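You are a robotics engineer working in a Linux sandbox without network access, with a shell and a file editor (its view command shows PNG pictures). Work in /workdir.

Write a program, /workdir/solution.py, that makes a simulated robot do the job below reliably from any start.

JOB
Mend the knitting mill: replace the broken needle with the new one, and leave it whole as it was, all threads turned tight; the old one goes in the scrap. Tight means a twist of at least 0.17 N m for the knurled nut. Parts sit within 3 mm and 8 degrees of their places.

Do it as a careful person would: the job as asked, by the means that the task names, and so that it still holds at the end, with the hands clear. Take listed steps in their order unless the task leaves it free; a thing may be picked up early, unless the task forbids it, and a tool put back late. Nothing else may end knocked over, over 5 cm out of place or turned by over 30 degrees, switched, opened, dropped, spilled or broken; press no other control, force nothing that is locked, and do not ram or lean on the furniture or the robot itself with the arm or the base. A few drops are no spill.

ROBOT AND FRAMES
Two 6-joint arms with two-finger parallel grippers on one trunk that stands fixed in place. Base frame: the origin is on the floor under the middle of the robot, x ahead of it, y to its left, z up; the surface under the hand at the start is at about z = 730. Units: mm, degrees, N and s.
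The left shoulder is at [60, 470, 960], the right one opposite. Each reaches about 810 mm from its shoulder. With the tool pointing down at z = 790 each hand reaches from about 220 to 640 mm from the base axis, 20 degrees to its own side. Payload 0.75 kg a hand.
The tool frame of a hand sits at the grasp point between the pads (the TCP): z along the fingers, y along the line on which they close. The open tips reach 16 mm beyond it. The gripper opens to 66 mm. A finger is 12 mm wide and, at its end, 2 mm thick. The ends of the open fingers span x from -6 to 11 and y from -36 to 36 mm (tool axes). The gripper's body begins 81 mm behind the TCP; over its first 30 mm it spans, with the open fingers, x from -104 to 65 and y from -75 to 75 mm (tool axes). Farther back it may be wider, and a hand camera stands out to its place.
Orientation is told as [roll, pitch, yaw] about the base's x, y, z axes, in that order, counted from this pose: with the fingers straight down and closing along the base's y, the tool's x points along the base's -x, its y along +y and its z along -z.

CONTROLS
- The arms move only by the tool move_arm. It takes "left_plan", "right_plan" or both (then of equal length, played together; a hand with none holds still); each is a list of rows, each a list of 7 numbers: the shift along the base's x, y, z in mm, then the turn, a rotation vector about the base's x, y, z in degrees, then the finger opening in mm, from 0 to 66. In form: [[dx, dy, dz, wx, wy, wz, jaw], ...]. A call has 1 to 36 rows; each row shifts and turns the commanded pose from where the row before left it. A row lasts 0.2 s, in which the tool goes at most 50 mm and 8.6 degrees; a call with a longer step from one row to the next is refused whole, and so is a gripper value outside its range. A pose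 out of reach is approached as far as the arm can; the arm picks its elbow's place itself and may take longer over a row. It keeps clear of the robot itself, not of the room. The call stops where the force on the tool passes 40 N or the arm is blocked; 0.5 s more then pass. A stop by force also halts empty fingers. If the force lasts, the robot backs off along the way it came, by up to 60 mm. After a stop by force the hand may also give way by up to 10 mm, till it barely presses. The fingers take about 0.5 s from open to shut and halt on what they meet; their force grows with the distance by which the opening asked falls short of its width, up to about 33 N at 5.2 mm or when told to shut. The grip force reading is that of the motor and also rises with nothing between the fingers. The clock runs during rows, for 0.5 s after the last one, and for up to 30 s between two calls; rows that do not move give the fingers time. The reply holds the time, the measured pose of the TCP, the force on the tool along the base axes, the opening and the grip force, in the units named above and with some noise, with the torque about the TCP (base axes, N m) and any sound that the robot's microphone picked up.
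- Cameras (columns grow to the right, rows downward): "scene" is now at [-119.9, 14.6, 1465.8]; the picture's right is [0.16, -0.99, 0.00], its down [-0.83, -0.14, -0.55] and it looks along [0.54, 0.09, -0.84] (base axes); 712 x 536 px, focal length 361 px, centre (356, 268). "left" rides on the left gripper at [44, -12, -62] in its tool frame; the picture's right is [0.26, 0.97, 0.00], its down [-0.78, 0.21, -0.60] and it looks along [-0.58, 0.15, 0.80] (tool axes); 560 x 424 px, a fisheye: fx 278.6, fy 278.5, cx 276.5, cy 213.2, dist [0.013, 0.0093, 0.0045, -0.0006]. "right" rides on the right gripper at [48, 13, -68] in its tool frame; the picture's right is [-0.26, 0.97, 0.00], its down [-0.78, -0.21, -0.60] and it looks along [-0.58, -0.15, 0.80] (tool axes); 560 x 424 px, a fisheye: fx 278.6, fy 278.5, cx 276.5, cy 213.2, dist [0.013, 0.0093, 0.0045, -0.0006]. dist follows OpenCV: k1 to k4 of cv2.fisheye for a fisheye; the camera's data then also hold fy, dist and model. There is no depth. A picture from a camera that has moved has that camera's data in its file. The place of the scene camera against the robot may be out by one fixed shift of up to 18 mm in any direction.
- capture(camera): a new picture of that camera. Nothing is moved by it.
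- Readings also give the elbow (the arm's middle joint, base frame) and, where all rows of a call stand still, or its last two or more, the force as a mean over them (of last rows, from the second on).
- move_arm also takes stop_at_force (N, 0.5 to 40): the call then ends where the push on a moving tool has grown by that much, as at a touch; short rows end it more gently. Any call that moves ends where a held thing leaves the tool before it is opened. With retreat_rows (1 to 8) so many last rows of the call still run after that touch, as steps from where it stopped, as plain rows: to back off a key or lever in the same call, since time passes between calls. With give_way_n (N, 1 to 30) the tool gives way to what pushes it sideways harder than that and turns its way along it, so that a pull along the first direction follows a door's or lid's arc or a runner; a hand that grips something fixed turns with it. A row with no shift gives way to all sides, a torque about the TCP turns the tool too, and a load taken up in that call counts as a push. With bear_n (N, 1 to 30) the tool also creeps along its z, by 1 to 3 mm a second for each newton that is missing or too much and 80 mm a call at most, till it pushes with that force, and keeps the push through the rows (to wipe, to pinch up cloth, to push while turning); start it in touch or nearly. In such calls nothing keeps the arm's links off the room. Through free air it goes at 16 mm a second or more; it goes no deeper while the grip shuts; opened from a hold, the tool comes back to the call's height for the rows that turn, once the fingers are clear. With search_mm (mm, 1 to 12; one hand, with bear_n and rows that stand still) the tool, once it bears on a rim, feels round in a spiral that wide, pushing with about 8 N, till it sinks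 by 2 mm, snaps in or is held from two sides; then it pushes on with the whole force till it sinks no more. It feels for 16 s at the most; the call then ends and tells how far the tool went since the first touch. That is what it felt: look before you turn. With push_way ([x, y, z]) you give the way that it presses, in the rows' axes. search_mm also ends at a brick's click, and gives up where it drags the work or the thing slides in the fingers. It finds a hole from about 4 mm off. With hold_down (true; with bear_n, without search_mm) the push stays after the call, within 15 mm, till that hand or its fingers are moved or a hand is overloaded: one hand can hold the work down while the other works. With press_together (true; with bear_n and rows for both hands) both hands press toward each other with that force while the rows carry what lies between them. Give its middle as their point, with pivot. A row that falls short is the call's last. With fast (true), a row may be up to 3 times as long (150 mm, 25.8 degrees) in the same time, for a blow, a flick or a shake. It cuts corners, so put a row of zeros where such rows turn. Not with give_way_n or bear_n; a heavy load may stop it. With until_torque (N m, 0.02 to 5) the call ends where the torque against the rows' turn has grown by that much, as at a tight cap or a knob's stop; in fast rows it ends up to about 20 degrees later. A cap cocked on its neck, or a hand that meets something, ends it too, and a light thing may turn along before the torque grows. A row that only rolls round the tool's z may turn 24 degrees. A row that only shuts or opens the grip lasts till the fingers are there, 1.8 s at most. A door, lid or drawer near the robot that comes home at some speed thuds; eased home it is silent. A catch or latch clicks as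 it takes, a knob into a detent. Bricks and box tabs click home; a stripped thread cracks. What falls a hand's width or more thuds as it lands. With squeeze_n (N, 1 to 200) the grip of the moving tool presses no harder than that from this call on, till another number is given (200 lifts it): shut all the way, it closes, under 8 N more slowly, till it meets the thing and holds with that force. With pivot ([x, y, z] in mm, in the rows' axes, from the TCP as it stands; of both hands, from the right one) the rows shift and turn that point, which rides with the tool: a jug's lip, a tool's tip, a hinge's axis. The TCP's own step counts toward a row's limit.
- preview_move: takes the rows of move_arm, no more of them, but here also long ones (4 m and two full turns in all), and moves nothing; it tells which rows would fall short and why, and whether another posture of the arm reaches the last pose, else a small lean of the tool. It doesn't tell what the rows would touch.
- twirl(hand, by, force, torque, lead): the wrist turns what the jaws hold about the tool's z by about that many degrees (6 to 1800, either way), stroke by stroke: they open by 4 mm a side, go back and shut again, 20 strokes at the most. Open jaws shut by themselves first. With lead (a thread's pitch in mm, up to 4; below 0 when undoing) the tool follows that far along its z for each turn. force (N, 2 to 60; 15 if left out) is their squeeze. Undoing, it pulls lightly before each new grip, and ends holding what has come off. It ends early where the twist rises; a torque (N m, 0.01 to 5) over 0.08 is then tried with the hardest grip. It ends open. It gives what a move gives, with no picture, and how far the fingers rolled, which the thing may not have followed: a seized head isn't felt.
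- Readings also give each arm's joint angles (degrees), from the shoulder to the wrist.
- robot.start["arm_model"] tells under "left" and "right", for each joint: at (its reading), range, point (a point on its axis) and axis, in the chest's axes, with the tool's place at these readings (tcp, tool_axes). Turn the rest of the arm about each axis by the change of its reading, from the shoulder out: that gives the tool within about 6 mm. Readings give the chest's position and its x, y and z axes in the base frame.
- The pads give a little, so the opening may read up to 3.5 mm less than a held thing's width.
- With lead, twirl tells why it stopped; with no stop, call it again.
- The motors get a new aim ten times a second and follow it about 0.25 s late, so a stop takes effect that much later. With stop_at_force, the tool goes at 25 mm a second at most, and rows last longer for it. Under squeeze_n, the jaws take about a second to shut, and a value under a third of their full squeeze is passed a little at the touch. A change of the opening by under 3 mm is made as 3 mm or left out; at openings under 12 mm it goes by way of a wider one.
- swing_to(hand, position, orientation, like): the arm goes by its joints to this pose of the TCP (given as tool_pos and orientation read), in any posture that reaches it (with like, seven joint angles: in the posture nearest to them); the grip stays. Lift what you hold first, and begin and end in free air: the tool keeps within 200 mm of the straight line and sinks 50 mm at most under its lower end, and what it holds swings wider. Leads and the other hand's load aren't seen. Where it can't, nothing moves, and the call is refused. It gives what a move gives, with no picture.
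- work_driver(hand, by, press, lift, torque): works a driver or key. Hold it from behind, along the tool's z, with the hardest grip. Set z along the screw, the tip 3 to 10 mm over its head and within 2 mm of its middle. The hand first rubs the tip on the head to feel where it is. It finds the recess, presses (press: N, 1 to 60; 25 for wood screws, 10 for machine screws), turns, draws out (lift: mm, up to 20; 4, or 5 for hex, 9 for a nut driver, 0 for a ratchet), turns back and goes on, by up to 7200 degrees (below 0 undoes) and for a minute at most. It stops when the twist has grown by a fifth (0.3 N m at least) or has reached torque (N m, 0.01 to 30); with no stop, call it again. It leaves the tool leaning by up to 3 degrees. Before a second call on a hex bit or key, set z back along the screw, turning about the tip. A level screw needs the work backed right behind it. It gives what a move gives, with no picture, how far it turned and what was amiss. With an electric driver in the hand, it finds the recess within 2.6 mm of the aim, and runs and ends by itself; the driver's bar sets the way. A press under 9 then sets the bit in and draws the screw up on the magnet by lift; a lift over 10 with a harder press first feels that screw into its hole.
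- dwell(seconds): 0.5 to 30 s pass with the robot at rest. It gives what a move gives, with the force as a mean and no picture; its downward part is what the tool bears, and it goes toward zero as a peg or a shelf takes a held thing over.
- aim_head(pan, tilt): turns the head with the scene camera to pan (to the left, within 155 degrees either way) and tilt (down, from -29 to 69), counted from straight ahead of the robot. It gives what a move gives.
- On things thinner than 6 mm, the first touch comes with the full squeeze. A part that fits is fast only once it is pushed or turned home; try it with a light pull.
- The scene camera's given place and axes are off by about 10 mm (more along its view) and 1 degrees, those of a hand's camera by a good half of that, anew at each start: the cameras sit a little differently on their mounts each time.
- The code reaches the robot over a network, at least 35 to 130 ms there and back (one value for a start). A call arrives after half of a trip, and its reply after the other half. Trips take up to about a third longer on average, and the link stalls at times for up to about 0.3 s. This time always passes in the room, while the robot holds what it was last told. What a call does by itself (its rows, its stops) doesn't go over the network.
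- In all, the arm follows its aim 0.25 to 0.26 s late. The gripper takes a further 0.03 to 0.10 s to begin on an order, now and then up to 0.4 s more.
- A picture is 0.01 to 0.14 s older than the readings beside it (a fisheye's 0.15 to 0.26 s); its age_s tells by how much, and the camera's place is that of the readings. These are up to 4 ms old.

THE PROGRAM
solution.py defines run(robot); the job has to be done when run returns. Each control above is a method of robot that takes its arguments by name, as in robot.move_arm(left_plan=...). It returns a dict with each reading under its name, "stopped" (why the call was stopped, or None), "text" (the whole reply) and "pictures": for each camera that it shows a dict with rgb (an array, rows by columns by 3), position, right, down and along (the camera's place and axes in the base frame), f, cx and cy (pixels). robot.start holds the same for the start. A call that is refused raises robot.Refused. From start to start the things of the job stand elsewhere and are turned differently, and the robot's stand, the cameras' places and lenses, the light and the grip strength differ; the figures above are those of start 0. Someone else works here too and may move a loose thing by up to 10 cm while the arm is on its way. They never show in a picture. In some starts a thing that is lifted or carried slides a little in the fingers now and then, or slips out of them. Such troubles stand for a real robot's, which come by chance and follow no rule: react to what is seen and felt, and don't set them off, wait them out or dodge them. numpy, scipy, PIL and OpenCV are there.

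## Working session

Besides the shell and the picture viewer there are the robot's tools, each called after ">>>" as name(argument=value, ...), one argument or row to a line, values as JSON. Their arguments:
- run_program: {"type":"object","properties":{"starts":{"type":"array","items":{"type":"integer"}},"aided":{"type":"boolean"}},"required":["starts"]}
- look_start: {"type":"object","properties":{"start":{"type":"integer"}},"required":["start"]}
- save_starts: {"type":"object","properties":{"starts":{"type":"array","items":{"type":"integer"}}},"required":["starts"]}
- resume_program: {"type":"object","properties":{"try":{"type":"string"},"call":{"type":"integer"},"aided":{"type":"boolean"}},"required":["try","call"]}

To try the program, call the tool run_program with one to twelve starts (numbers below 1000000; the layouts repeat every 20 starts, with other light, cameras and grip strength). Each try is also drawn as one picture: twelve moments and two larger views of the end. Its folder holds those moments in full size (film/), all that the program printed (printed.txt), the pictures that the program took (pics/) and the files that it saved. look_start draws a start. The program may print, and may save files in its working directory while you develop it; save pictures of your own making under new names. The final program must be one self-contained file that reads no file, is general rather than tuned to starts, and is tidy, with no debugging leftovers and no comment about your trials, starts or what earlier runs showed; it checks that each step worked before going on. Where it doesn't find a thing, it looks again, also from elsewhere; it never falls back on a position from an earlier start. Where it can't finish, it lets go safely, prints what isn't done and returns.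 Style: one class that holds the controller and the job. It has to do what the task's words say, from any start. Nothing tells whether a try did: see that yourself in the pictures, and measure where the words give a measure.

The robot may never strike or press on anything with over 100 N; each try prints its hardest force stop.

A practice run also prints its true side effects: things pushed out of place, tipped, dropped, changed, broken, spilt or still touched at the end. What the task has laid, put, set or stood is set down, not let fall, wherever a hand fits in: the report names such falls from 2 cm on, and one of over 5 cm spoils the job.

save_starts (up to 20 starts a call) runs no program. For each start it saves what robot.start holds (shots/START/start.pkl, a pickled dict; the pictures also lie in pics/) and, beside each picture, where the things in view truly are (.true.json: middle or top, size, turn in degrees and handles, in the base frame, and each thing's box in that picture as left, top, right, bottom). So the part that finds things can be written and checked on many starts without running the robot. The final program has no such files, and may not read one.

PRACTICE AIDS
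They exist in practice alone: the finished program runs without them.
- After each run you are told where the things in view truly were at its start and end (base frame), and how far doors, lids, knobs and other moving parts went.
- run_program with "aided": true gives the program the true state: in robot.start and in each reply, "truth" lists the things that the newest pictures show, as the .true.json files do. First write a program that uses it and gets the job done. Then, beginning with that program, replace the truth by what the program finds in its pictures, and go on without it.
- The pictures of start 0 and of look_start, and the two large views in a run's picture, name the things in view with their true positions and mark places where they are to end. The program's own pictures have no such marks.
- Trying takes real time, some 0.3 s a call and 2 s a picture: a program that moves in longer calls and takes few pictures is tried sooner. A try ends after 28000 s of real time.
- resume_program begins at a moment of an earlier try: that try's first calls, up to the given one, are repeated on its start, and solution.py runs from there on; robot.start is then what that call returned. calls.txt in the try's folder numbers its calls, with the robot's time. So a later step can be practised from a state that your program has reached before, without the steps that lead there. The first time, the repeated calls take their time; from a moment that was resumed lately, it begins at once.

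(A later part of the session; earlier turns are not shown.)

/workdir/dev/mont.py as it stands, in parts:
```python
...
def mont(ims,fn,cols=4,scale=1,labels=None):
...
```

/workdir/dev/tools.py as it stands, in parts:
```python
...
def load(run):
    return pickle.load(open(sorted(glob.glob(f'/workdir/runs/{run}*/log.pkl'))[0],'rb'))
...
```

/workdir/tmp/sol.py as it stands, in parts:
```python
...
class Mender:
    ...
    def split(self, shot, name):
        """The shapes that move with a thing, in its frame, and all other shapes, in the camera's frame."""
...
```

```bash
cd /workdir && cat src/d_core.py src/e_move.py src/f_job.py
```

```text
class Trouble(Exception):
    """A step didn't work out."""


class Mender:
    """The controller and the job."""

    def __init__(self, robot):
        self.robot, self.reply = robot, robot.start
        self.rng = np.random.default_rng(0)
        self.arms = {hand: Record(command=self.read(hand), offset=np.zeros(6), way=np.zeros(6), jaw=66.0,
                                  sag=np.array([0, -1.2, -0.6, 0, 0.1, 0])) for hand in HANDS}
        self.eyes = {hand: inv(self.read(hand)) @ self.given(robot.start["pictures"][hand]) for hand in HANDS}
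        self.eyes["scene"] = np.eye(4)
        self.gains = {camera: np.ones(3) for camera in self.eyes}
        self.things = make_things()
        self.slot = self.latest = None
        keys = [("arm", hand) for hand in HANDS] + [("eye", camera) for camera in self.eyes]
        keys += [("thing", name) for name in self.things]
        self.block = {key: slice(6 * i, 6 * i + 6) for i, key in enumerate(keys)}
        self.cov = np.zeros((6 * len(keys),) * 2)
        for hand in HANDS:
            self.doubt("arm", hand, [1.5, 1.5, 1.5, 2.5, 2, 2])
            self.doubt("eye", hand, [4, 4, 9, 0.5, 0.5, 0.5])
        self.doubt("eye", "scene", [12, 12, 20, 1, 1, 1])

    # What is known

    @staticmethod
    def given(picture):
        U, _, V = np.linalg.svd(np.c_[picture["right"], picture["down"], picture["along"]])
        return pose(picture["position"], U @ V)

    def read(self, hand):
        turned = Rotation.from_euler("xyz", self.reply[hand + "_orientation"], degrees=True).as_matrix()
        return pose(self.reply[hand + "_tool_pos"], turned) @ DOWN

    def joints(self, hand):
        return inverse(hand, self.read(hand))

    def opening(self, hand):
        return self.reply[hand + "_opening"]

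    def where(self, name):
        """True pose of a hand's tool or of a thing."""
        if name in HANDS:
            return forward(name, self.joints(name) + self.arms[name].offset)
        thing = self.things[name]
        return self.where(thing.parent) @ thing.T if thing.parent else thing.T

    def known(self, name):
        return name in (None, *HANDS) or self.things[name].T is not None and self.known(self.things[name].parent)

    def parts_on(self, parent):
        return [name for name, thing in self.things.items() if thing.parent == parent and thing.T is not None]

    def doubt(self, kind, name, sigma):
        block = self.block[kind, name]
        self.cov[block, block] += np.diag(np.square(sigma))

    def settle(self, name, parent, T, sigma):
        """Note where a thing is now, on the table (no parent), in a hand or on another thing."""
        thing, block = self.things[name], self.block["thing", name]
        thing.parent, thing.T = parent, T
        self.cov[block], self.cov[:, block] = 0, 0
        self.doubt("thing", name, sigma)

    def loosen(self, name, shift, yaw):
        """Allow for a thing having slid on the table."""
        axes, block = np.kron(np.eye(2), self.things[name].T[:3, :3]), self.block["thing", name]
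        self.cov[block, block] += axes.T @ np.diag(np.square([shift, shift, 0, 0, 0, yaw])) @ axes

    def nudge(self, key, d):
        kind, name = key
        if kind == "arm":
            self.arms[name].offset = self.arms[name].offset + d
        elif kind == "eye":
            self.eyes[name] = self.eyes[name] @ twist(d)
        else:
            self.things[name].T = self.things[name].T @ twist(d)

    def viewpoint(self, shot):
        return (self.where(shot.camera) if shot.camera in HANDS else shot.given) @ self.eyes[shot.camera]

    def seen_from(self, shot, name):
        return inv(self.viewpoint(shot)) @ self.where(name)

    def sensitivity(self, shot, name):
        """Change of a thing's pose in a picture with each of the unknowns."""
        keys, link = {("eye", shot.camera), ("arm", shot.camera)}, name
        while link:
            keys.add(("arm" if link in HANDS else "thing", link))
            link = None if link in HANDS else self.things[link].parent
        back, J = inv(self.seen_from(shot, name)), np.zeros((6, len(self.cov)))
        for key in sorted(keys & set(self.block)):
            for k, d in enumerate(0.01 * np.eye(6)):
                self.nudge(key, d)
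                J[:, self.block[key].start + k] = untwist(back @ self.seen_from(shot, name)) / 0.01
                self.nudge(key, -d)
        return J

    def expected(self, shot, name):
        J = self.sensitivity(shot, name)
        return self.seen_from(shot, name), J @ self.cov @ J.T + np.diag(FIT_NOISE ** 2)

    def fuse(self, shot, name, fit):
        """Iterated Kalman update with a fitted pose."""
        soften = np.linalg.inv(np.eye(6) + fit.info * FIT_NOISE ** 2)
        info, pull, done = soften @ fit.info, soften @ fit.pull, np.zeros(len(self.cov))
        for _ in range(3):
            J = self.sensitivity(shot, name)
            gain = self.cov @ J.T @ np.linalg.inv(np.eye(6) + info @ J @ self.cov @ J.T)
            total = gain @ (pull - info @ (untwist(inv(fit.T) @ self.seen_from(shot, name)) - J @ done))
            for key, block in self.block.items():
                if total[block].any():
                    self.nudge(key, total[block] - done[block])
            done = total
        self.cov -= gain @ info @ J @ self.cov
        self.cov = (self.cov + self.cov.T) / 2

    # Seeing

    def capture(self, camera):
        return self.develop(camera, self.robot.capture(camera=camera)["pictures"][camera])

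    def develop(self, camera, picture):
        """Balance a picture's colours on the green table."""
        shot = Record(camera=camera, lens=picture, given=self.given(picture), rgb=np.float32(picture["rgb"]),
                      likeness=None, maps={})
        C = put(inv(self.viewpoint(shot)), np.mgrid[280:600:8, -300:400:8, TABLE_Z:TABLE_Z + 1].reshape(3, -1).T)
        C = C[in_view(shot, C)]
        C = C[cast(self.split(shot, None)[1], unit(C))[1] == GREEN]
        if len(C) > 150:
            rgb = sample(cv2.blur(shot.rgb, (5, 5)), project(picture, C)[None])[0]
            green = -tones(rgb)[:, 1:].sum(1)
            self.gains[camera] = TABLE_RGB / np.median(rgb[green >= np.percentile(green, 80) - 0.15], 0).clip(5)
        shot.rgb = shot.rgb * np.float32(self.gains[camera])
        return shot

    def split(self, shot, name):
        """The shapes that move with a thing, in its frame, and all other shapes, in the camera's frame."""
        back = inv(self.viewpoint(shot))
        shapes = {hand: finger_shape(self.opening(hand)) for hand in HANDS}
        shapes.update({n: thing.shape for n, thing in self.things.items()})
        own = [(shapes.pop(name), np.eye(4))] if name else []
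        if name in self.things:
            own += [(shapes.pop(part), self.things[part].T) for part in self.parts_on(name)]
        return own, [(shape, back @ self.where(n)) for n, shape in shapes.items() if self.known(n)]

    def measure(self, shot, name, T, cov):
        """Best fit of a thing near the pose T in the camera's frame."""
        own, others = self.split(shot, name)
        fit = refine(shot, own, T, others, T, cov)
        corners = np.concatenate([s.corners[::3] for s in own[0][0]])
        jitter = T @ twist(self.rng.multivariate_normal(np.zeros(6), cov, 12))
        spread = np.mean([norm(project(shot.lens, put(D, corners)) - project(shot.lens, put(T, corners))) for D in jitter])
        if spread > 3 and fit.share < 0.8:
            other = refine(shot, own, search(shot, own, T, others, cov, self.rng), others, T, cov)
            fit = max(fit, other, key=lambda f: f.score)
        return fit

    def sight(self, shot, name):
        """Find a thing near where it is thought to be, and learn from that."""
        fit = self.measure(shot, name, *self.expected(shot, name))
        if fit.share < GOOD_FIT:
            return False
        self.fuse(shot, name, fit)
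        return True

    def spot(self, shot, name):
        """Find a thing anywhere on the table, in any way that it can rest."""
        thing, eye = self.things[name], self.viewpoint(shot)
        own, others = self.split(shot, name)
        colour = PINK if name == "mill" and "ring" in self.parts_on(name) else thing.shape[0].colour
        marks = np.concatenate([put(T, s.corners) for shape, T in own for s in shape if s.colour == colour])
        middle, size = (marks.min(0) + marks.max(0)) / 2, np.ptp(marks, axis=0)
        rests = [pose(-put(rest, middle) * [1, 1, 0]) @ rest for rest in thing.rests]
        plane = np.moveaxis(np.mgrid[170:680:3.0, -520:560:3.0, 0:1], 0, -1)[:, :, 0]
        C = put(inv(eye), plane + UP * (TABLE_Z + put(rests[-1], middle)[2]))
        image = sample(colour_map(shot, colour, 0.5), project(shot.lens, C)) * in_view(shot, C)
        width = np.median(size) / 9 + 1
        blob = np.subtract(*[ndimage.gaussian_filter(image, k * width, mode="constant") for k in (1, 2.5)])
        peaks = np.argwhere((blob == ndimage.maximum_filter(blob, int(3 * width))) & (blob > 0.03))

        def sweep(place, span, keep):
            """Fits for the best few of all rests and headings round a place on the table."""
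            shifts = twist(np.mgrid[-span:span:11j, -span:span:11j, 0:1, 0:1, 0:1, -12:12:5j].reshape(6, -1).T)
            guesses = []
            for rest in rests:
                for yaw in range(0, thing.period, 30):
                    edge = outline(shot, own, place @ turn("z", yaw) @ rest, others)
                    if (edge.a != edge.b).sum() >= 8:
                        cloud = place @ turn("z", yaw) @ shifts @ rest
                        score = rate(shot, edge, cloud, 2)
                        guesses.append((score.max(), cloud[score.argmax()], rest))
            return [(self.measure(shot, name, T, np.diag([4, 4, 4, 2, 2, 5]) ** 2), rest)
                    for _, T, rest in sorted(guesses, key=lambda g: -g[0])[:keep]]

        fits = [f for i, j in sorted(peaks, key=lambda p: -blob[tuple(p)])[:3]
                for f in sweep(inv(eye) @ raised(pose(plane[i, j]), TABLE_Z), 8 + size.max() / 6, 1)]
        if not fits:
            return False
        fit, rest = max(fits, key=lambda f: f[0].score)
        fit, rest = max(fits + sweep(fit.T @ inv(rest), 4, 3), key=lambda f: f[0].score)
        if fit.share < GOOD_FIT:
            return False
        place = eye @ fit.T @ inv(rest)
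        self.settle(name, None, flat(*place[:2, 3], TABLE_Z, heading(place)) @ rest, np.zeros(6))
        self.loosen(name, 30, 20)
        self.fuse(shot, name, fit)
        return True

    # Moving

    def play(self, hand, aims, rest=2, **options):
        """Send the tool through the poses of these joint aims; False if the robot stopped short."""
        arm, rows = self.arms[hand], []
        for aim in aims:
            goal = forward(hand, aim)
            d = gap(arm.command, goal)
            for remaining in range(int(max(norm(d[:3]) / 45, norm(d[3:]) / 8)) + 1, 0, -1):
                rows.append((gap(arm.command, goal) / remaining).round(1))
                arm.command = moved(arm.command, rows[-1])
        rows = [[*row.tolist(), arm.jaw] for row in rows + [np.zeros(6)] * rest]
        for first in range(0, len(rows), 36):
            before = self.joints(hand)
            self.reply = self.robot.move_arm(**{hand + "_plan": rows[first:first + 36]}, **options)
            self.doubt("arm", hand, 0.04 * np.sqrt(np.abs(self.joints(hand) - before) / 10))
            if self.reply["stopped"] or "out of reach" in self.reply["text"]:
                arm.command = self.read(hand)
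                return False
        return True

    def follow(self, hand, path, push=0.0, free=True, **options):
        """Lead the joints through true angles, with the aims set ahead by the sag, the friction and a downward push."""
        arm, q, aims = self.arms[hand], self.joints(hand), []
        flex = -push * jacobian(hand, path[-1], np.zeros(3))[2] * 0.18 / np.pi / STIFFNESS
        for wanted in np.array(path) - arm.offset:
            arm.way = np.where(np.abs(wanted - q) > 0.05, np.sign(wanted - q), arm.way)
            aims.append(wanted + arm.sag + arm.way * PLAY + flex)
            q = np.where(np.abs(wanted - q) > 0.05, wanted, q)
        done = self.play(hand, aims, **options)
        if done and free:
            arm.sag = arm.sag + 0.6 * (path[-1] - arm.offset - self.joints(hand)).clip(-1.5, 1.5)
        return done

    def line(self, hand, T, step=20.0, **options):
        start = self.where(hand)
        d = gap(start, T)
        count = int(max(norm(d[:3]) / step, norm(d[3:]) / 6)) + 1
        path = [inverse(hand, moved(start, d * k / count)) for k in range(1, count + 1)]
        if leeway(path[-1]) < -4:
            raise Trouble(f"the {hand} hand can't reach")
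        return self.follow(hand, path, **options)

    def reach(self, hand, T, tolerance, point=np.eye(4), tries=6):
        """Correct the tool's pose till a point that it carries is within the tolerance."""
        for _ in range(tries):
            miss = gap(self.where(hand) @ point, T @ point) * [1, 1, 0.4, 0.8, 0.8, 0.8]
            if max(norm(miss[:3]), norm(miss[3:])) < tolerance:
                return True
            self.line(hand, T)
        return False

    def jaws(self, hand, opening, squeeze=200):
        self.arms[hand].jaw = float(opening)
        self.play(hand, [], rest=4, squeeze_n=squeeze)

    def room(self, hand, opening, ignore=(), carried=None):
        """A function that tells how far the hand at a pose, with what it carries, keeps from everything else."""
        carried = {name: self.things[name].T for name in self.parts_on(hand)} if carried is None else carried
        mine = [(finger_shape(opening) + palm_shape(), np.eye(4))] + [(self.things[n].shape, T) for n, T in carried.items()]
        other = HANDS[hand == "left"]
        fixed = [(thing.shape, self.where(name)) for name, thing in self.things.items()
                 if self.known(name) and name not in (*ignore, *carried) and thing.parent != hand]
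        fixed.append((finger_shape(66) + palm_shape(), self.where(other)))
        fixed = [(shape, inv(T), put(T, skin(shape))) for shape, T in fixed]
        corners = np.concatenate([put(T, s.corners) for shape, T in mine for s in shape])

        def clearance(tool):
            tips, back = put(tool, corners), inv(tool)
            least = min(tips[:, 2].min() - TABLE_Z, 60)
            for shape, into, points in fixed:
                least = distance(shape, put(into, tips), least)
                for own, T in mine:
                    least = distance(own, put(inv(T) @ back, points), least)
            return least
        return clearance

    def travel(self, hand, T, margin=18.0):
        """Go by the joints to a pose in free air, in as low an arch as keeps clear."""
        clearance = self.room(hand, max(self.opening(hand), self.arms[hand].jaw))
        start, end = self.joints(hand) + self.arms[hand].offset, inverse(hand, T)
        if leeway(end) < -2:
            raise Trouble(f"the {hand} hand can't reach")
        margin = min(margin, clearance(self.where(hand)) - 3, clearance(T) - 3)
        for lift in (0, 8, 16, 26, 38):
            count = int(max(np.abs(end - start) / [3.5, 3.5, 5, 6, 6, 6]) + lift / 3) + 2
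            s = np.linspace(0, 1, count + 1)[1:, None]
            path = start + (end - start) * (s - np.sin(2 * np.pi * s) / 8) - lift * np.sin(np.pi * s) * np.eye(6)[1]
            if all(clearance(forward(hand, q)) > margin for q in path[::-2]):
                if not self.follow(hand, path):
                    raise Trouble(f"the {hand} arm was stopped on its way")
                return
        raise Trouble(f"the {hand} hand has no clear way")

    def withdraw(self, hand):
        """Take a hand to its own side, out of the other's way and out of the head's view."""
        side = np.sign(SHOULDER[hand][1])
        T = flat(290, 400 * side, 1010, -15 * side) @ DOWN
        if norm(gap(self.where(hand), T)[:3]) > 40:
            self.travel(hand, T)

    def face(self, hand, target, away, swing=0):
        """Point the hand at a place, so that its camera has a clear view of it."""
        clearance = self.room(hand, 66)
        bearing = np.degrees(np.arctan2(*(target - SHOULDER[hand])[1::-1]))
        for extra in (0, 40, 90):
            for lean in (0, 12, 24, 36, 48, 60):
                T = flat(*target, bearing) @ turn("y", -lean) @ turn("z", swing) @ DOWN @ pose((0, 0, -away - extra))
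                if leeway(inverse(hand, T)) > 12 and clearance(T) > 45:
                    return self.travel(hand, T)
        raise Trouble(f"the {hand} hand has no place to look from")

    # The job

    def survey(self):
        """Find the things and the broken needle, and learn how the arms and their cameras truly stand."""
        for hand in HANDS:
            self.sight(self.develop(hand, self.robot.start["pictures"][hand]), hand)
        for hand in HANDS:
            self.withdraw(hand)
        for part, T in HOME.items():
            self.settle(part, "mill", T, np.zeros(6))
        for name in ("mill", "tray", "stand"):
            self.find(name)
        votes = np.zeros(12)
        for hand in HANDS:
            for swing, opening in ((-35, 24), (45, 50)):
                self.arms[hand].jaw = float(opening)
                self.face(hand, put(self.where("mill"), (0, 0, 100)), 140, swing)
                shot = self.capture(hand)
                self.sight(shot, hand)
                if self.sight(shot, "mill"):
                    votes += self.orange_slots(shot)
            self.withdraw(hand)
        if votes.max() < 0.5:
            raise Trouble("the broken needle isn't to be seen")
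        self.slot = slot_pose(votes.argmax())
        self.things["mill"].shape = mill_shape(votes.argmax())
        self.settle("old needle", "mill", self.slot, np.zeros(6))

    def orange_slots(self, shot):
        stems = np.array([put(slot_pose(k), [(-2, 0, z) for z in range(48, 72, 3)]) for k in range(12)])
        C = put(self.seen_from(shot, "mill"), stems)
        image = ndimage.maximum_filter(colour_map(shot, ORANGE, 0.5), 3)
        return (sample(image, project(shot.lens, C)) * in_view(shot, C)).mean(1)

    def find(self, name):
        """Look all over the table for a thing with the head."""
        for pan in (0, 20, -20):
            shot = self.overview(pan)
            if self.spot(shot, name):
                return
        raise Trouble(f"the {name} isn't to be seen")

    def overview(self, pan):
        if abs(self.reply["head pan, tilt"][0] - pan) + abs(self.reply["head pan, tilt"][1] - 54) > 2:
            self.reply = self.robot.aim_head(pan=pan, tilt=54)
            self.reply = self.robot.dwell(seconds=0.5)
        if self.latest is None or self.latest[0] != self.reply["t"]:
            self.latest = self.reply["t"], self.capture("scene")
        return self.latest[1]
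```

```bash
cd /workdir && cat dev/build.sh dev/wrap.py dev/ex.py dev/s2.py dev/tools.py dev/v.py
```

```text
#!/bin/bash
cd /workdir; cat src/[a-z]_*.py dev/wrap.py $1 > solution.py; python -c "import ast;ast.parse(open('solution.py').read())"


import pickle as _pk, time as _tm, traceback as _tb, copy as _cp
np.set_printoptions(precision=2, suppress=True, linewidth=200)
class Proxy:
    def __init__(s, robot):
        s.r, s.start, s.Refused, s.n, s.calls = robot, robot.start, robot.Refused, 0, []
        s.truth = robot.start.get('truth')
    def __getattr__(s, name):
        def call(**kw):
            r = getattr(s.r, name)(**kw); s.n += 1
            if r.get('truth'): s.truth = r['truth']
            s.calls.append((s.n, name, kw, {k: v for k, v in r.items() if k != 'pictures'}))
            if r.get('stopped') or 'sound' in r.get('text', '') or 'out of reach' in r.get('text', ''):
                note('  !', name, [l for l in r['text'].split('\n') if not l.startswith(('left_', 'right_', 'chest', 'head', 'left joints', 'right joints'))])
            return r
        return call
_LOG = []; _T0 = _tm.time(); _P = [None]
def note(*a):
    _LOG.append('%3d %4.0f ' % (_P[0].n if _P[0] else 0, _tm.time() - _T0) + ' '.join(str(x) for x in a))
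class Dev(Mender):
    def __init__(s, robot):
        _P[0] = Proxy(robot); s.shots = []; s.marks = []; s.moves = []
        super().__init__(_P[0])
    def state(s):
        d = {k: v for k, v in s.__dict__.items() if k not in ('robot', 'shots', 'marks', 'moves', 'latest')}
        d['reply'] = {k: v for k, v in s.reply.items() if k not in ('pictures', 'arm_model')}
        d['things'] = {n: Record(**{k: v for k, v in t.__dict__.items() if k != 'shape'}) for n, t in s.things.items()}
        return _cp.deepcopy(d)
    def restore(s, d):
        d = _cp.deepcopy(d)
        for n, t in d.pop('things').items(): s.things[n].parent, s.things[n].T = t.parent, t.T
        s.__dict__.update(d)
        if s.slot is not None: s.things['mill'].shape = mill_shape(round(heading(s.slot) / 30) % 12)
    def mark(s, tag):
        s.marks.append((tag, s.robot.n, s.state())); note('== mark', tag, 't', s.reply['t'])
    def develop(s, camera, picture):
        p = dict(picture); p['rgb'] = cv2.imencode('.png', picture['rgb'])[1]
        s.shots.append(dict(camera=camera, picture=p, before=s.state(), n=s.robot.n, truth=s.robot.truth, fits=[]))
        shot = super().develop(camera, picture); shot.index = len(s.shots) - 1
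        return shot
    def measure(s, shot, name, *a, **k):
        f = super().measure(shot, name, *a, **k); s.lastfit = (round(f.share, 2), round(float(f.score), 2))
        s.shots[shot.index]['fits'].append((name, f.T, f.share)); return f
    def sight(s, shot, name, *a, **k):
        T0 = s.seen_from(shot, name); r = super().sight(shot, name, *a, **k)
        note('pic', shot.index, shot.camera, name, r, *s.lastfit, untwist(inv(T0) @ s.seen_from(shot, name)).round(1)); s.shots[shot.index]['after'] = s.state(); return r
    def spot(s, shot, name, *a, **k):
        r = super().spot(shot, name, *a, **k)
        note('pic', shot.index, shot.camera, 'spot', name, r, untwist(s.where(name)).round(0) if r else ''); s.shots[shot.index]['after'] = s.state(); return r
    def follow(s, hand, path, *a, **k):
        q0 = s.joints(hand); sag = s.arms[hand].sag.copy(); r = super().follow(hand, path, *a, **k)
        s.moves.append(dict(n=s.robot.n, hand=hand, q0=q0, want=path[-1] - s.arms[hand].offset, q=s.joints(hand), cmd=inverse(hand, s.arms[hand].command), sag=sag, way=s.arms[hand].way.copy(), rows=len(path), a=a, k=k))
        return r
    def show(s, hand, tag='', T=None):
        r = s.reply
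        note(tag, hand, untwist(inv(s.where('mill')) @ s.where(hand) @ DOWN).round(1) if T is None else gap(T, s.where(hand)).round(1), 'F', r[hand + '_contact_force'], 'o', r[hand + '_opening'], r[hand + '_finger_force'], 'e', inverse(hand, s.arms[hand].command) - s.joints(hand))
    def save(s):
        _pk.dump(dict(shots=s.shots, marks=s.marks, moves=s.moves, calls=s.robot.calls, end=s.state()), open('log.pkl', 'wb'))
        open('notes.txt', 'w').write('\n'.join(_LOG) + '\n')
def run(robot):
    m = Dev(robot)
    try: script(m)
    except Exception: note(_tb.format_exc()); print(_tb.format_exc()[-500:])
    finally: m.save()
def grip(point,yaw,lean): return flat(*point,yaw)@turn('y',-lean)@DOWN
def pick(m,h,n,G,op,sq=200,back=45):
    m.arms[h].jaw=float(op)
    m.travel(h,m.where(n)@G@pose((0,0,-back))); m.reach(h,m.where(n)@G@pose((0,0,-back)),2.5)
    m.sight(m.capture(h),m.things[n].parent or n)
    m.reach(h,m.where(n)@G@pose((0,0,-22)),1.5); m.reach(h,m.where(n)@G,0.9); m.show(h,'pre',m.where(n)@G)
    m.jaws(h,0,sq); m.show(h,'shut',m.where(n)@G)
    d=untwist(inv(m.where(n)@G)@m.where(h))*[1,0,1,0,1,0]
    m.settle(n,h,inv(G@twist(d)),[.7,.3,.7,1,1.5,1])
def lift(m,h,dz,n=4):
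    T=m.where(h)
    for k in range(1,n+1):
        m.line(h,raised(T,dz*k/n),free=False); m.show(h,'lift',raised(T,dz*k/n))
def down(m,h,n,P,op):
    T=P@inv(m.things[n].T); m.travel(h,raised(T,40)); m.reach(h,raised(T,12),1.5)
    for z in (6,3,0,-3,-5):
        m.line(h,raised(T,z),free=False); m.show(h,'down %d'%z,T)
    W=m.where(n); m.jaws(h,op); m.settle(n,None,flat(*W[:2,3],730,heading(W)),[1,1,0,0,0,2]); m.line(h,m.where(h)@pose((0,0,-45)))
    m.sight(m.capture(h),n)
def peek(m,h,n,away=110,swing=0):
    m.face(h,m.where(n)[:3,3],away,swing); return m.capture(h)
def grip(point,yaw,lean): return flat(*point,yaw)@turn('y',-lean)@DOWN
def pick(m,h,n,G,op,sq=200,back=45):
    m.arms[h].jaw=float(op)
    m.travel(h,m.where(n)@G@pose((0,0,-back))); m.reach(h,m.where(n)@G@pose((0,0,-back)),2.5)
    m.sight(m.capture(h),m.things[n].parent or n)
    m.reach(h,m.where(n)@G@pose((0,0,-22)),1.5); m.reach(h,m.where(n)@G,0.9); m.show(h,'pre',m.where(n)@G)
    m.jaws(h,0,sq); m.show(h,'shut',m.where(n)@G)
    d=untwist(inv(m.where(n)@G)@m.where(h))*[1,0,1,0,1,0]
    m.settle(n,h,inv(G@twist(d)),[.7,.3,.7,1,1.5,1])
def lift(m,h,dz,n=4):
    T=m.where(h)
    for k in range(1,n+1):
        m.line(h,raised(T,dz*k/n),free=False); m.show(h,'lift',raised(T,dz*k/n))
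def down(m,h,n,P,op):
    T=P@inv(m.things[n].T); m.travel(h,raised(T,40)); m.reach(h,raised(T,12),1.5)
    for z in (6,3,0,-3,-5):
        m.line(h,raised(T,z),free=False); m.show(h,'down %d'%z,T)
    W=m.where(n); m.jaws(h,op); m.settle(n,None,flat(*W[:2,3],730,heading(W)),[1,1,0,0,0,2]); m.line(h,m.where(h)@pose((0,0,-45)))
    m.sight(m.capture(h),n)
def peek(m,h,n,away=110,swing=0):
    m.face(h,m.where(n)[:3,3],away,swing); return m.capture(h)
def script(m):
    m.survey(); m.mark('survey')
    h='left'
    pick(m,h,'guide',grip((0,0,54),0,25),34)
    lift(m,h,40,8); m.loosen('mill',1,1); s=m.capture(h); m.sight(s,'mill'); m.sight(s,'guide'); m.capture('scene')
    lift(m,h,40,1)
    down(m,h,'guide',flat(340,300,730,0),34); m.mark('guide')
    for h,n,P in(('left','left nut',flat(330,220,730,0)),('right','right nut',flat(330,-200,730,0))):
        pick(m,h,n,grip((0,0,20),0,0),40); z0=m.where(h)[2,3]
        m.capture(h)
        for k in range(8):
            m.reply=m.robot.twirl(hand=h,by=-360,lead=-1.0,force=30); m.show(h,'twirl %s %s'%(m.reply.get('fingers rolled'),m.reply.get('strokes')))
            if m.opening(h)<24: break
        m.capture(h)
        m.arms[h].command=moved(m.read(h),np.array([0,0,5,0,0,0.])); m.arms[h].jaw=0. if m.opening(h)<24 else 40.
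        lift(m,h,50,3); m.capture(h)
        if m.opening(h)>24: return
        m.settle(n,h,inv(grip((0,0,20),0,0)),[.5]*6)
        down(m,h,n,P,40); m.withdraw(h); m.mark(n)
import sys,os,glob,pickle,time,json
import numpy as np, cv2
np.set_printoptions(precision=2,suppress=True,linewidth=200)
sys.path.insert(0,'/workdir/dev')
from mont import mont
def source(): return ''.join(open(f).read() for f in sorted(glob.glob('/workdir/src/[a-z]_*.py')))
open('/workdir/tmp/sol.py','w').write(source()); sys.path.insert(0,'/workdir/tmp')
from sol import *
def overlay(m,shot,names,scale=2,crop=None,raw=False):
    rgb=shot.lens['rgb'] if raw else shot.rgb.clip(0,255).astype(np.uint8)
    im=cv2.resize(rgb,None,fx=scale,fy=scale,interpolation=cv2.INTER_CUBIC); allp=[]
    for n in names:
        if n not in HANDS and m.things[n].T is None: continue
        own,others=m.split(shot,n); e=outline(shot,own,m.seen_from(shot,n),others,3.)
        for p,a,b in zip(e.pixels,e.a,e.b):
            q=(p+.5)*scale-.5; allp.append(q); cv2.circle(im,(int(q[0]*16),int(q[1]*16)),10,(0,255,255) if a!=b else (255,255,0),-1,cv2.LINE_AA,4)
    if crop and allp:
        c=(np.min(allp,0)+np.max(allp,0))/2; return cv2.getRectSubPix(im,crop,tuple(float(round(x)) for x in c))
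    return im
exec(open('/workdir/dev/wrap.py').read())
def load(run):
    return pickle.load(open(sorted(glob.glob(f'/workdir/runs/{run}*/log.pkl'))[0],'rb'))
_ST=pickle.load(open('/workdir/shots/0/start.pkl','rb'))
def revive(log,i,when='after'):
    sh=log['shots'][i]; m=Dev(Record(start=_ST,Refused=Exception)); m.restore(sh['before'])
    p=dict(sh['picture']); p['rgb']=cv2.imdecode(p['rgb'],1); shot=m.develop(sh['camera'],p)
    if when=='after' and 'after' in sh: m.restore(sh['after'])
    return m,shot
from tools import *
# v.py run idx cols scale [names|-] [crop]
log=load(sys.argv[1]); idx=[i for i in eval(sys.argv[2]) if i<len(log['shots'])]; ims=[]
for i in idx:
    m,shot=revive(log,i); names=sys.argv[5].split(',') if len(sys.argv)>5 else [n for n in dict.fromkeys(f[0] for f in log['shots'][i]['fits'])]
    names=[n for n in names if n!='-']
    im=overlay(m,shot,names,float(sys.argv[4]),raw=True)
    if len(sys.argv)>6:
        x0,x1,y0,y1=[int(v*float(sys.argv[4])) for v in eval(sys.argv[6])]; im=im[y0:y1,x0:x1]
    ims.append(im)
mont(ims,'tmp/a.png',int(sys.argv[3]),1,idx)
```

View /workdir/start0/pics/000_scene.png

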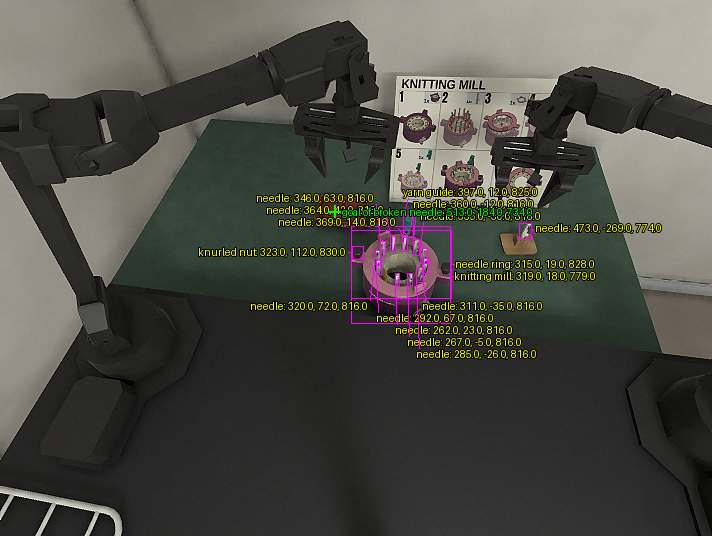

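```bash
cd /workdir && ls runs; cat runs/010*/notes.txt | cut -c1-220 | head -60; cat runs/010*/calls.txt | cut -c1-150 | sed -n 14,45p
```

```text
002_start0
003_start0
004_start0
005_start0
005_start13
005_start9
006_start0
007_start0
008_start0
009_start0
010_start0
  0    1 pic 0 left left True 0.96 0.69 [-15.1  -0.8  15.    0.2  -0.2  -0.6]
  0    1 pic 1 right right True 0.85 0.64 [ 4.   9.3 -2.   0.4  0.5 -0.6]
  5   10 pic 2 scene spot mill True [318.  -0. 730.  -0.  -0.  -4.]
  5   10 pic 2 scene spot tray True [511. 168. 730.   0.   0.  90.]
  5   10 pic 2 scene spot stand True [ 474. -284.  730.    0.   -0.  -83.]
  7   16 pic 3 left left True 0.78 0.69 [-0. -0. -0. -0. -0.  0.]
  7   16 pic 3 left mill True 0.76 0.67 [-18.2   6.2   2.7  -3.2   3.3  -0. ]
  9   21 pic 4 left left True 0.96 0.91 [-0.1  0.   0.2 -0.   0.  -0. ]
  9   21 pic 4 left mill True 0.79 0.72 [-0.6  0.5 -0.1  0.   0.1  0. ]
 12   28 pic 5 right right True 0.89 0.9 [-0.  0. -0.  0.  0. -0.]
 12   28 pic 5 right mill True 0.78 0.66 [ 5.6 -1.3  0.1 -0.3 -2.   0.7]
 14   33 pic 6 right right True 0.82 0.62 [ 0.  0. -0.  0.  0.  0.]
 14   33 pic 6 right mill True 0.75 0.71 [ 0.2 -0.1  0.3  0.  -0.  -0. ]
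 15   37 == mark survey t 45.0
 19   43 pic 7 left mill True 0.74 0.72 [ 0.4 -3.1 -0.1 -0.4  0.1  0.1]
 28   51 pre left [-1.6 -1.1  1.5  0.1 -0.   0. ] F [-0.6, 1.5, -7.1] o 34.0 0.1 e [ 0.01 -1.4  -1.76 -0.39  0.96  0.6 ]
 29   55 shut left [-1.3 -1.   1.5  0.1  0.1 -0.1] F [2.7, -5.0, -0.7] o 14.8 32.6 e [-0.07 -1.41 -1.69 -0.22  0.92  0.33]
 30   60 lift left [-1.1  0.8 -3.8  0.4  0.4  0.2] F [-1.3, 4.5, -6.6] o 14.8 32.9 e [-0.06 -1.79 -1.82 -0.21  0.93  0.69]
 31   64 lift left [-1.9  1.5 -7.8  0.7  0.5  0.3] F [-1.4, 1.9, -13.8] o 14.8 33.2 e [-0.   -2.16 -1.86 -0.29  0.86  0.88]
 32   69 lift left [ -1.9   1.6 -12.6   0.7   0.6   0.3] F [5.1, -10.7, -13.8] o 14.8 33.5 e [ 0.24 -2.51 -2.16 -0.3   1.45  1.02]
 33   74 lift left [ -3.3   2.4 -15.5   0.9   1.1   0.4] F [1.3, -3.2, -16.0] o 14.8 32.6 e [ 0.27 -2.68 -2.33 -0.06  1.38  1.1 ]
 34   79 lift left [ -4.1   2.6 -16.6   1.3   1.5   0.4] F [-0.6, -1.7, -18.1] o 14.8 33.4 e [ 0.26 -2.93 -1.94  0.47  0.75  0.76]
 35   84 lift left [ -4.6   2.4 -20.4   1.5   1.6   0.3] F [2.4, -8.7, -17.6] o 14.8 32.6 e [ 0.36 -3.25 -2.1   0.3   1.05  0.87]
 36   88 lift left [ -4.9   2.3 -22.8   1.8   1.7   0.3] F [1.1, -5.1, -19.8] o 14.8 32.7 e [ 0.38 -3.61 -1.88  0.35  0.85  0.82]
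 37   92 lift left [ -4.8   2.8 -26.2   2.1   2.    0.3] F [12.1, -23.7, -16.7] o 14.8 32.8 e [ 0.3  -3.93 -1.87  0.51  0.85  0.76]
 38   94 pic 8 left mill False 0.09 0.09 [ 0.  0. -0.  0.  0. -0.]
 38   95 pic 8 left guide True 0.48 0.57 [-0.1 -0.1  0.2  0.  -2.9  0.2]
 40  104 lift left [ -5.4   2.9 -29.1   1.8   2.1   0.6] F [4.3, -11.2, -21.3] o 15.2 32.7 e [ 0.28 -3.83 -2.67  0.42  1.58  1.26]
 42  127   ! move_arm ['t: 85.8', 'stops so far: 1, the hardest at 40 N', 'stopped in row 5 (left hand): the force on the tool passed its limit at 40 N (the readings are from after the stop); the commanded pose is now th
 43  132   ! move_arm ['t: 87.3', 'stops so far: 2, the hardest at 40 N', 'stopped in row 5 (left hand): the force on the tool passed its limit at 40 N (the readings are from after the stop); the commanded pose is now th
 44  137   ! move_arm ['t: 88.8', 'stops so far: 3, the hardest at 42 N', 'stopped in row 5 (left hand): the force on the tool passed its limit at 42 N (the readings are from after the stop); the commanded pose is now th
 45  142   ! move_arm ['t: 90.3', 'stops so far: 4, the hardest at 42 N', 'stopped in row 5 (left hand): the force on the tool passed its limit at 41 N (the readings are from after the stop); the commanded pose is now th
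 47  153   ! move_arm ['t: 93.3', 'stops so far: 5, the hardest at 49 N', 'stopped in row 4 (left hand): the force on the tool passed its limit at 49 N (the readings are from after the stop); the commanded pose is now th
 48  157   ! move_arm ['t: 94.7', 'stops so far: 6, the hardest at 49 N', 'stopped in row 4 (left hand): the force on the tool passed its limit at 48 N (the readings are from after the stop); the commanded pose is now th
 48  157 down 6 left [ 23.8 -20.3  46.8  -4.6  -5.6   0.7] F [-0.8, 0.5, 1.0] o 16.3 32.5 e [0. 0. 0. 0. 0. 0.]
 49  161   ! move_arm ['t: 95.9', 'stops so far: 7, the hardest at 50 N', 'stopped in row 4 (left hand): the force on the tool passed its limit at 50 N (the readings are from after the stop); the commanded pose is now th
 49  161 down 3 left [ 24.2 -20.2  46.4  -5.1  -5.8   1.3] F [-1.4, 1.5, 1.0] o 16.3 32.7 e [0. 0. 0. 0. 0. 0.]
 50  165   ! move_arm ['t: 97.2', 'stops so far: 8, the hardest at 50 N', 'stopped in row 4 (left hand): the force on the tool passed its limit at 50 N (the readings are from after the stop); the commanded pose is now th
 50  165 down 0 left [ 25.2 -20.3  45.8  -5.4  -6.1   1.7] F [-1.2, 0.6, 1.6] o 16.3 33.0 e [0. 0. 0. 0. 0. 0.]
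 51  170   ! move_arm ['t: 98.5', 'stops so far: 9, the hardest at 50 N', 'stopped in row 4 (left hand): the force on the tool passed its limit at 48 N (the readings are from after the stop); the commanded pose is now th
 51  170 down -3 left [ 26.6 -21.7  40.9  -4.6  -6.5  -0.4] F [0.5, -0.4, -0.6] o 16.3 32.9 e [0. 0. 0. 0. 0. 0.]
 52  175   ! move_arm ['t: 99.8', 'stops so far: 10, the hardest at 58 N', 'stopped in row 3 (left hand): the force on the tool passed its limit at 58 N (the readings are from after the stop); the commanded pose is now t
 52  175 down -5 left [ 26.4 -21.7  41.1  -4.3  -6.6  -0.4] F [-3.0, -3.0, 5.9] o 16.3 33.0 e [0. 0. 0. 0. 0. 0.]
 55  185 pic 10 left guide False 0.0 -0.01 [ 0. -0.  0. -0.  0.  0.]
 55  185 == mark guide t 103.1
 58  195 pic 11 left mill False 0.0 -0.0 [ 0. -0. -0. -0.  0.  0.]
 62  199 pre left [-0.1  0.2  0.4 -0.2 -0.2  0.2] F [1.7, -1.0, 5.7] o 40.3 0.0 e [-0.34  0.61  0.05  0.04  0.01 -0.1 ]
 63  200 shut left [-0.6  0.5 -1.2  0.  -0.1  0.2] F [-3.0, 2.8, 2.4] o 0.0 24.1 e [-0.29  0.41  0.03 -0.02  0.01 -0.03]
 65  202   ! twirl ['t: 117.9', 'stops so far: 10, the hardest at 58 N', 'fingers rolled: 0.0', 'strokes: 0', 'stopped: the jaws are shut, and hold nothing']
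 65  202 twirl 0.0 0 left [ -0.6  94.4 108.8   0.   -0.1   0.2] F [-2.9, 2.8, 1.4] o 0.0 24.7 e [-0.29  0.41  0.03 -0.02  0.01 -0.03]
 67  204 lift left [-1.5 -0.  -8.5  0.5  0.4  0.1] F [-0.1, -0.4, -8.9] o 0.0 24.0 e [-0.19 -2.47 -0.82  0.07  0.88  0.1 ]
 68  205 lift left [ -0.7   0.3 -10.    0.4   0.4  -0.2] F [0.1, -1.1, -7.6] o 0.0 24.5 e [ 0.01 -2.58 -0.95  0.21  1.13  0.02]
 69  206 lift left [ -1.3   1.2 -11.3   0.7   0.6  -0.1] F [1.1, -0.8, -8.6] o 0.0 24.7 e [-0.01 -2.62 -1.16  0.24  1.08 -0.31]
 71  212   ! move_arm ['t: 124.8', 'stops so far: 11, the hardest at 58 N', 'stopped in row 10 (left hand): the force on the tool passed its limit at 55 N (the readings are from after the stop); the commanded pose is now
 71  212 Traceback (most recent call last):
  File "solution.py", line 925, in run
    try: script(m)
         ~~~~~~^^^
  File "solution.py", line 967, in script
    down(m,h,n,P,40); m.withdraw(h); m.mark(n)
14 39.4 s capture
15 45.0 s move_arm
16 49.9 s move_arm
17 51.1 s move_arm
18 52.4 s move_arm
19 52.5 s capture
20 54.6 s move_arm
21 55.8 s move_arm
22 57.1 s move_arm
23 58.5 s move_arm
24 59.8 s move_arm
25 61.0 s move_arm
26 62.2 s move_arm
27 63.5 s move_arm
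28 64.7 s move_arm
29 66.4 s move_arm
30 67.6 s move_arm
31 68.9 s move_arm
32 70.1 s move_arm
33 71.4 s move_arm
34 72.8 s move_arm
35 74.2 s move_arm
36 75.7 s move_arm
37 77.1 s move_arm
38 77.3 s capture
39 78.2 s capture
40 80.0 s move_arm
41 84.2 s move_arm
42 85.8 s move_arm
43 87.3 s move_arm
44 88.8 s move_arm
45 90.3 s move_arm
```

```bash
cd /workdir && ls runs/002*/pics runs/003*/pics runs/004*/pics | tr '\n' ' ' | cut -c1-2500; echo; cat runs/010*/printed.txt | tail -5; ls runs/010*; python - <<'E'
import json,glob
t=json.load(open(sorted(glob.glob('shots/0/pics/*scene*.true.json'))[0]))
print(json.dumps(t)[:1800])
E
```

```text
runs/002_start0/pics: 000_left.json 000_left.png 000_right.json 000_right.png 000_scene.json 000_scene.png 008_left.json 008_left.png 024_left.json 024_left.png  runs/003_start0/pics: 000_left.json 000_left.png 000_right.json 000_right.png 000_scene.json 000_scene.png 003_left.json 003_left.png 006_left.json 006_left.png 008_left.json 008_left.png 010_left.json 010_left.png 013_left.json 013_left.png 016_left.json 016_left.png 019_left.json 019_left.png 021_left.json 021_left.png 023_left.json 023_left.png 027_left.json 027_left.png 029_left.json 029_left.png 032_left.json 032_left.png 034_left.json 034_left.png 038_left.json 038_left.png 040_left.json 040_left.png 042_left.json 042_left.png 045_left.json 045_left.png 048_left.json 048_left.png 051_left.json 051_left.png 053_left.json 053_left.png 055_left.json 055_left.png 059_left.json 059_left.png 061_left.json 061_left.png 064_left.json 064_left.png 066_left.json 066_left.png 070_left.json 070_left.png 072_left.json 072_left.png 076_right.json 076_right.png 079_right.json 079_right.png 081_right.json 081_right.png 083_right.json 083_right.png 087_right.json 087_right.png 089_right.json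 089_right.png 091_right.json 091_right.png 094_right.json 094_right.png 097_right.json 097_right.png 100_right.json 100_right.png 102_right.json 102_right.png 104_right.json 104_right.png 108_right.json 108_right.png 110_right.json 110_right.png 113_right.json 113_right.png 115_right.json 115_right.png 119_right.json 119_right.png 121_right.json 121_right.png 124_right.json 124_right.png 127_right.json 127_right.png 130_right.json 130_right.png 132_right.json 132_right.png 136_right.json 136_right.png 138_right.json 138_right.png  runs/004_start0/pics: 000_left.json 000_left.png 000_right.json 000_right.png 000_scene.json 000_scene.png 006_left.json 006_left.png 008_left.json 008_left.png 011_left.json 011_left.png 013_left.json 013_left.png 015_left.json 015_left.png 018_left.json 018_left.png 023_right.json 023_right.png 025_right.json 025_right.png 027_right.json 027_right.png 030_right.json 030_right.png 032_right.json 032_right.png 034_right.json 034_right.png 038_left.json 038_left.png 041_left.json 041_left.png 043_left.json 043_left.png 047_left.json 047_left.png 049_left.json 049_left.png 051_left.json 051_left.png 055_left.json 055_left.png 057_left.json 057_left.png 060_left.json 060_left.png 063_left.json 063_left.png 066_left.json 066_left.png 068_left.json 068_left.png 072_left.json 072_left.png 074_left.js

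                            ~~~~~~~~^^^^^^^^^^^^^^^^
  File "solution.py", line 791, in travel
    raise Trouble(f"the {hand} arm was stopped on its way")
<run_path>.Trouble: the left arm was stopped on its way

calls.txt
film
film.png
log.pkl
notes.txt
pics
printed.txt
solution.py
{"time_s": 0.0, "things": [{"name": "knitting mill", "centre": [319.0, 18.0, 779.0], "size": [212.0, 211.0, 99.0], "yaw": -95.0, "tilt": 0, "foot_top_z": [730.0, 829.0], "box": [351, 226, 450, 323]}, {"name": "needle", "centre": [311.0, -35.0, 816.0], "size": [16.0, 5.0, 72.0], "yaw": -95.0, "tilt": 0, "foot_top_z": [780.0, 852.0], "box": [422, 258, 428, 273]}, {"name": "needle", "centre": [339.0, -30.0, 816.0], "size": [16.0, 5.0, 72.0], "yaw": -65.0, "tilt": 0, "foot_top_z": [780.0, 852.0], "box": [420, 248, 427, 263]}, {"name": "needle", "centre": [360.0, -12.0, 816.0], "size": [16.0, 5.0, 72.0], "yaw": -35.0, "tilt": 0, "foot_top_z": [780.0, 852.0], "box": [413, 239, 419, 255]}, {"name": "needle", "centre": [369.0, 14.0, 816.0], "size": [16.0, 5.0, 72.0], "yaw": -5.0, "tilt": 0, "foot_top_z": [780.0, 852.0], "box": [402, 235, 407, 251]}, {"name": "needle", "centre": [364.0, 42.0, 816.0], "size": [16.0, 5.0, 72.0], "yaw": 25.0, "tilt": 0, "foot_top_z": [780.0, 852.0], "box": [390, 235, 395, 251]}, {"name": "needle", "centre": [346.0, 63.0, 816.0], "size": [16.0, 5.0, 72.0], "yaw": 55.0, "tilt": 0, "foot_top_z": [780.0, 852.0], "box": [380, 241, 385, 256]}, {"name": "needle", "centre": [320.0, 72.0, 816.0], "size": [16.0, 5.0, 72.0], "yaw": 85.0, "tilt": 0, "foot_top_z": [780.0, 852.0], "box": [374, 250, 380, 264]}, {"name": "needle", "centre": [292.0, 67.0, 816.0], "size": [16.0, 5.0, 72.0], "yaw": 115.0, "tilt": 0, "foot_top_z": [780.0, 852.0], "box": [376, 260, 381, 274]}, {"name": "needle",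 "centre": [473.0, -269.0, 774.0], "size": [16.0, 5.0, 72.0], "yaw": -82.0, "tilt": 0, "foot_top_z": [738.0, 810.0], "box": [519, 223, 531, 239]}, {"name": "needle", "centre": [262.0, 23.0, 816.0], "size": [16.0, 5.0, 72.0], "yaw": 175.0, "tilt": 0, "foot_top_z": [780.0, 852.0],
```

```bash
cd /workdir && python - <<'E'
import sys,glob,cv2
sys.path.insert(0,'dev')
from mont import mont
fs=sorted(f for f in glob.glob('runs/004*/pics/*.png'))[3:]
ims=[cv2.cvtColor(cv2.imread(f),cv2.COLOR_BGR2RGB) for f in fs]
mont(ims,'tmp/a.png',7,0.4,[f.split('/')[-1][:5] for f in fs])
print(len(fs))
E
cat dev/mont.py
```

```text
59
import sys,pickle,numpy as np,cv2
def pics(run):
    log=pickle.load(open(f'runs/{run}/log.pkl','rb'))
    out=[]
    for t,r in log:
        for c,p in r.get('pictures',{}).items():
            p=dict(p); p['cam']=c; p['state']=r.get('state'); p['tag']=t; p['truth']=r.get('truth'); out.append(p)
    return out
def mont(ims,fn,cols=4,scale=1,labels=None):
    ims=[cv2.resize(i,None,fx=scale,fy=scale,interpolation=cv2.INTER_CUBIC if scale>1 else cv2.INTER_AREA) for i in ims]
    h=max(i.shape[0] for i in ims); w=max(i.shape[1] for i in ims)
    rows=(len(ims)+cols-1)//cols
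    W=np.zeros((rows*h,cols*w,3),np.uint8)
    for k,i in enumerate(ims):
        i=np.ascontiguousarray(i)
        if labels is not None: cv2.putText(i,str(labels[k]),(5,20),0,0.6,(255,255,0),2)
        W[(k//cols)*h:(k//cols)*h+i.shape[0],(k%cols)*w:(k%cols)*w+i.shape[1]]=i
    cv2.imwrite(fn,W[:,:,::-1])
if __name__=='__main__':
    P=pics(sys.argv[1]); idx=eval(sys.argv[2]); idx=[i for i in idx if i<len(P)]
    mont([P[i]['rgb'] for i in idx],'tmp/a.png',int(sys.argv[3]) if len(sys.argv)>3 else 4,float(sys.argv[4]) if len(sys.argv)>4 else 1,idx)
    print(len(P))
```

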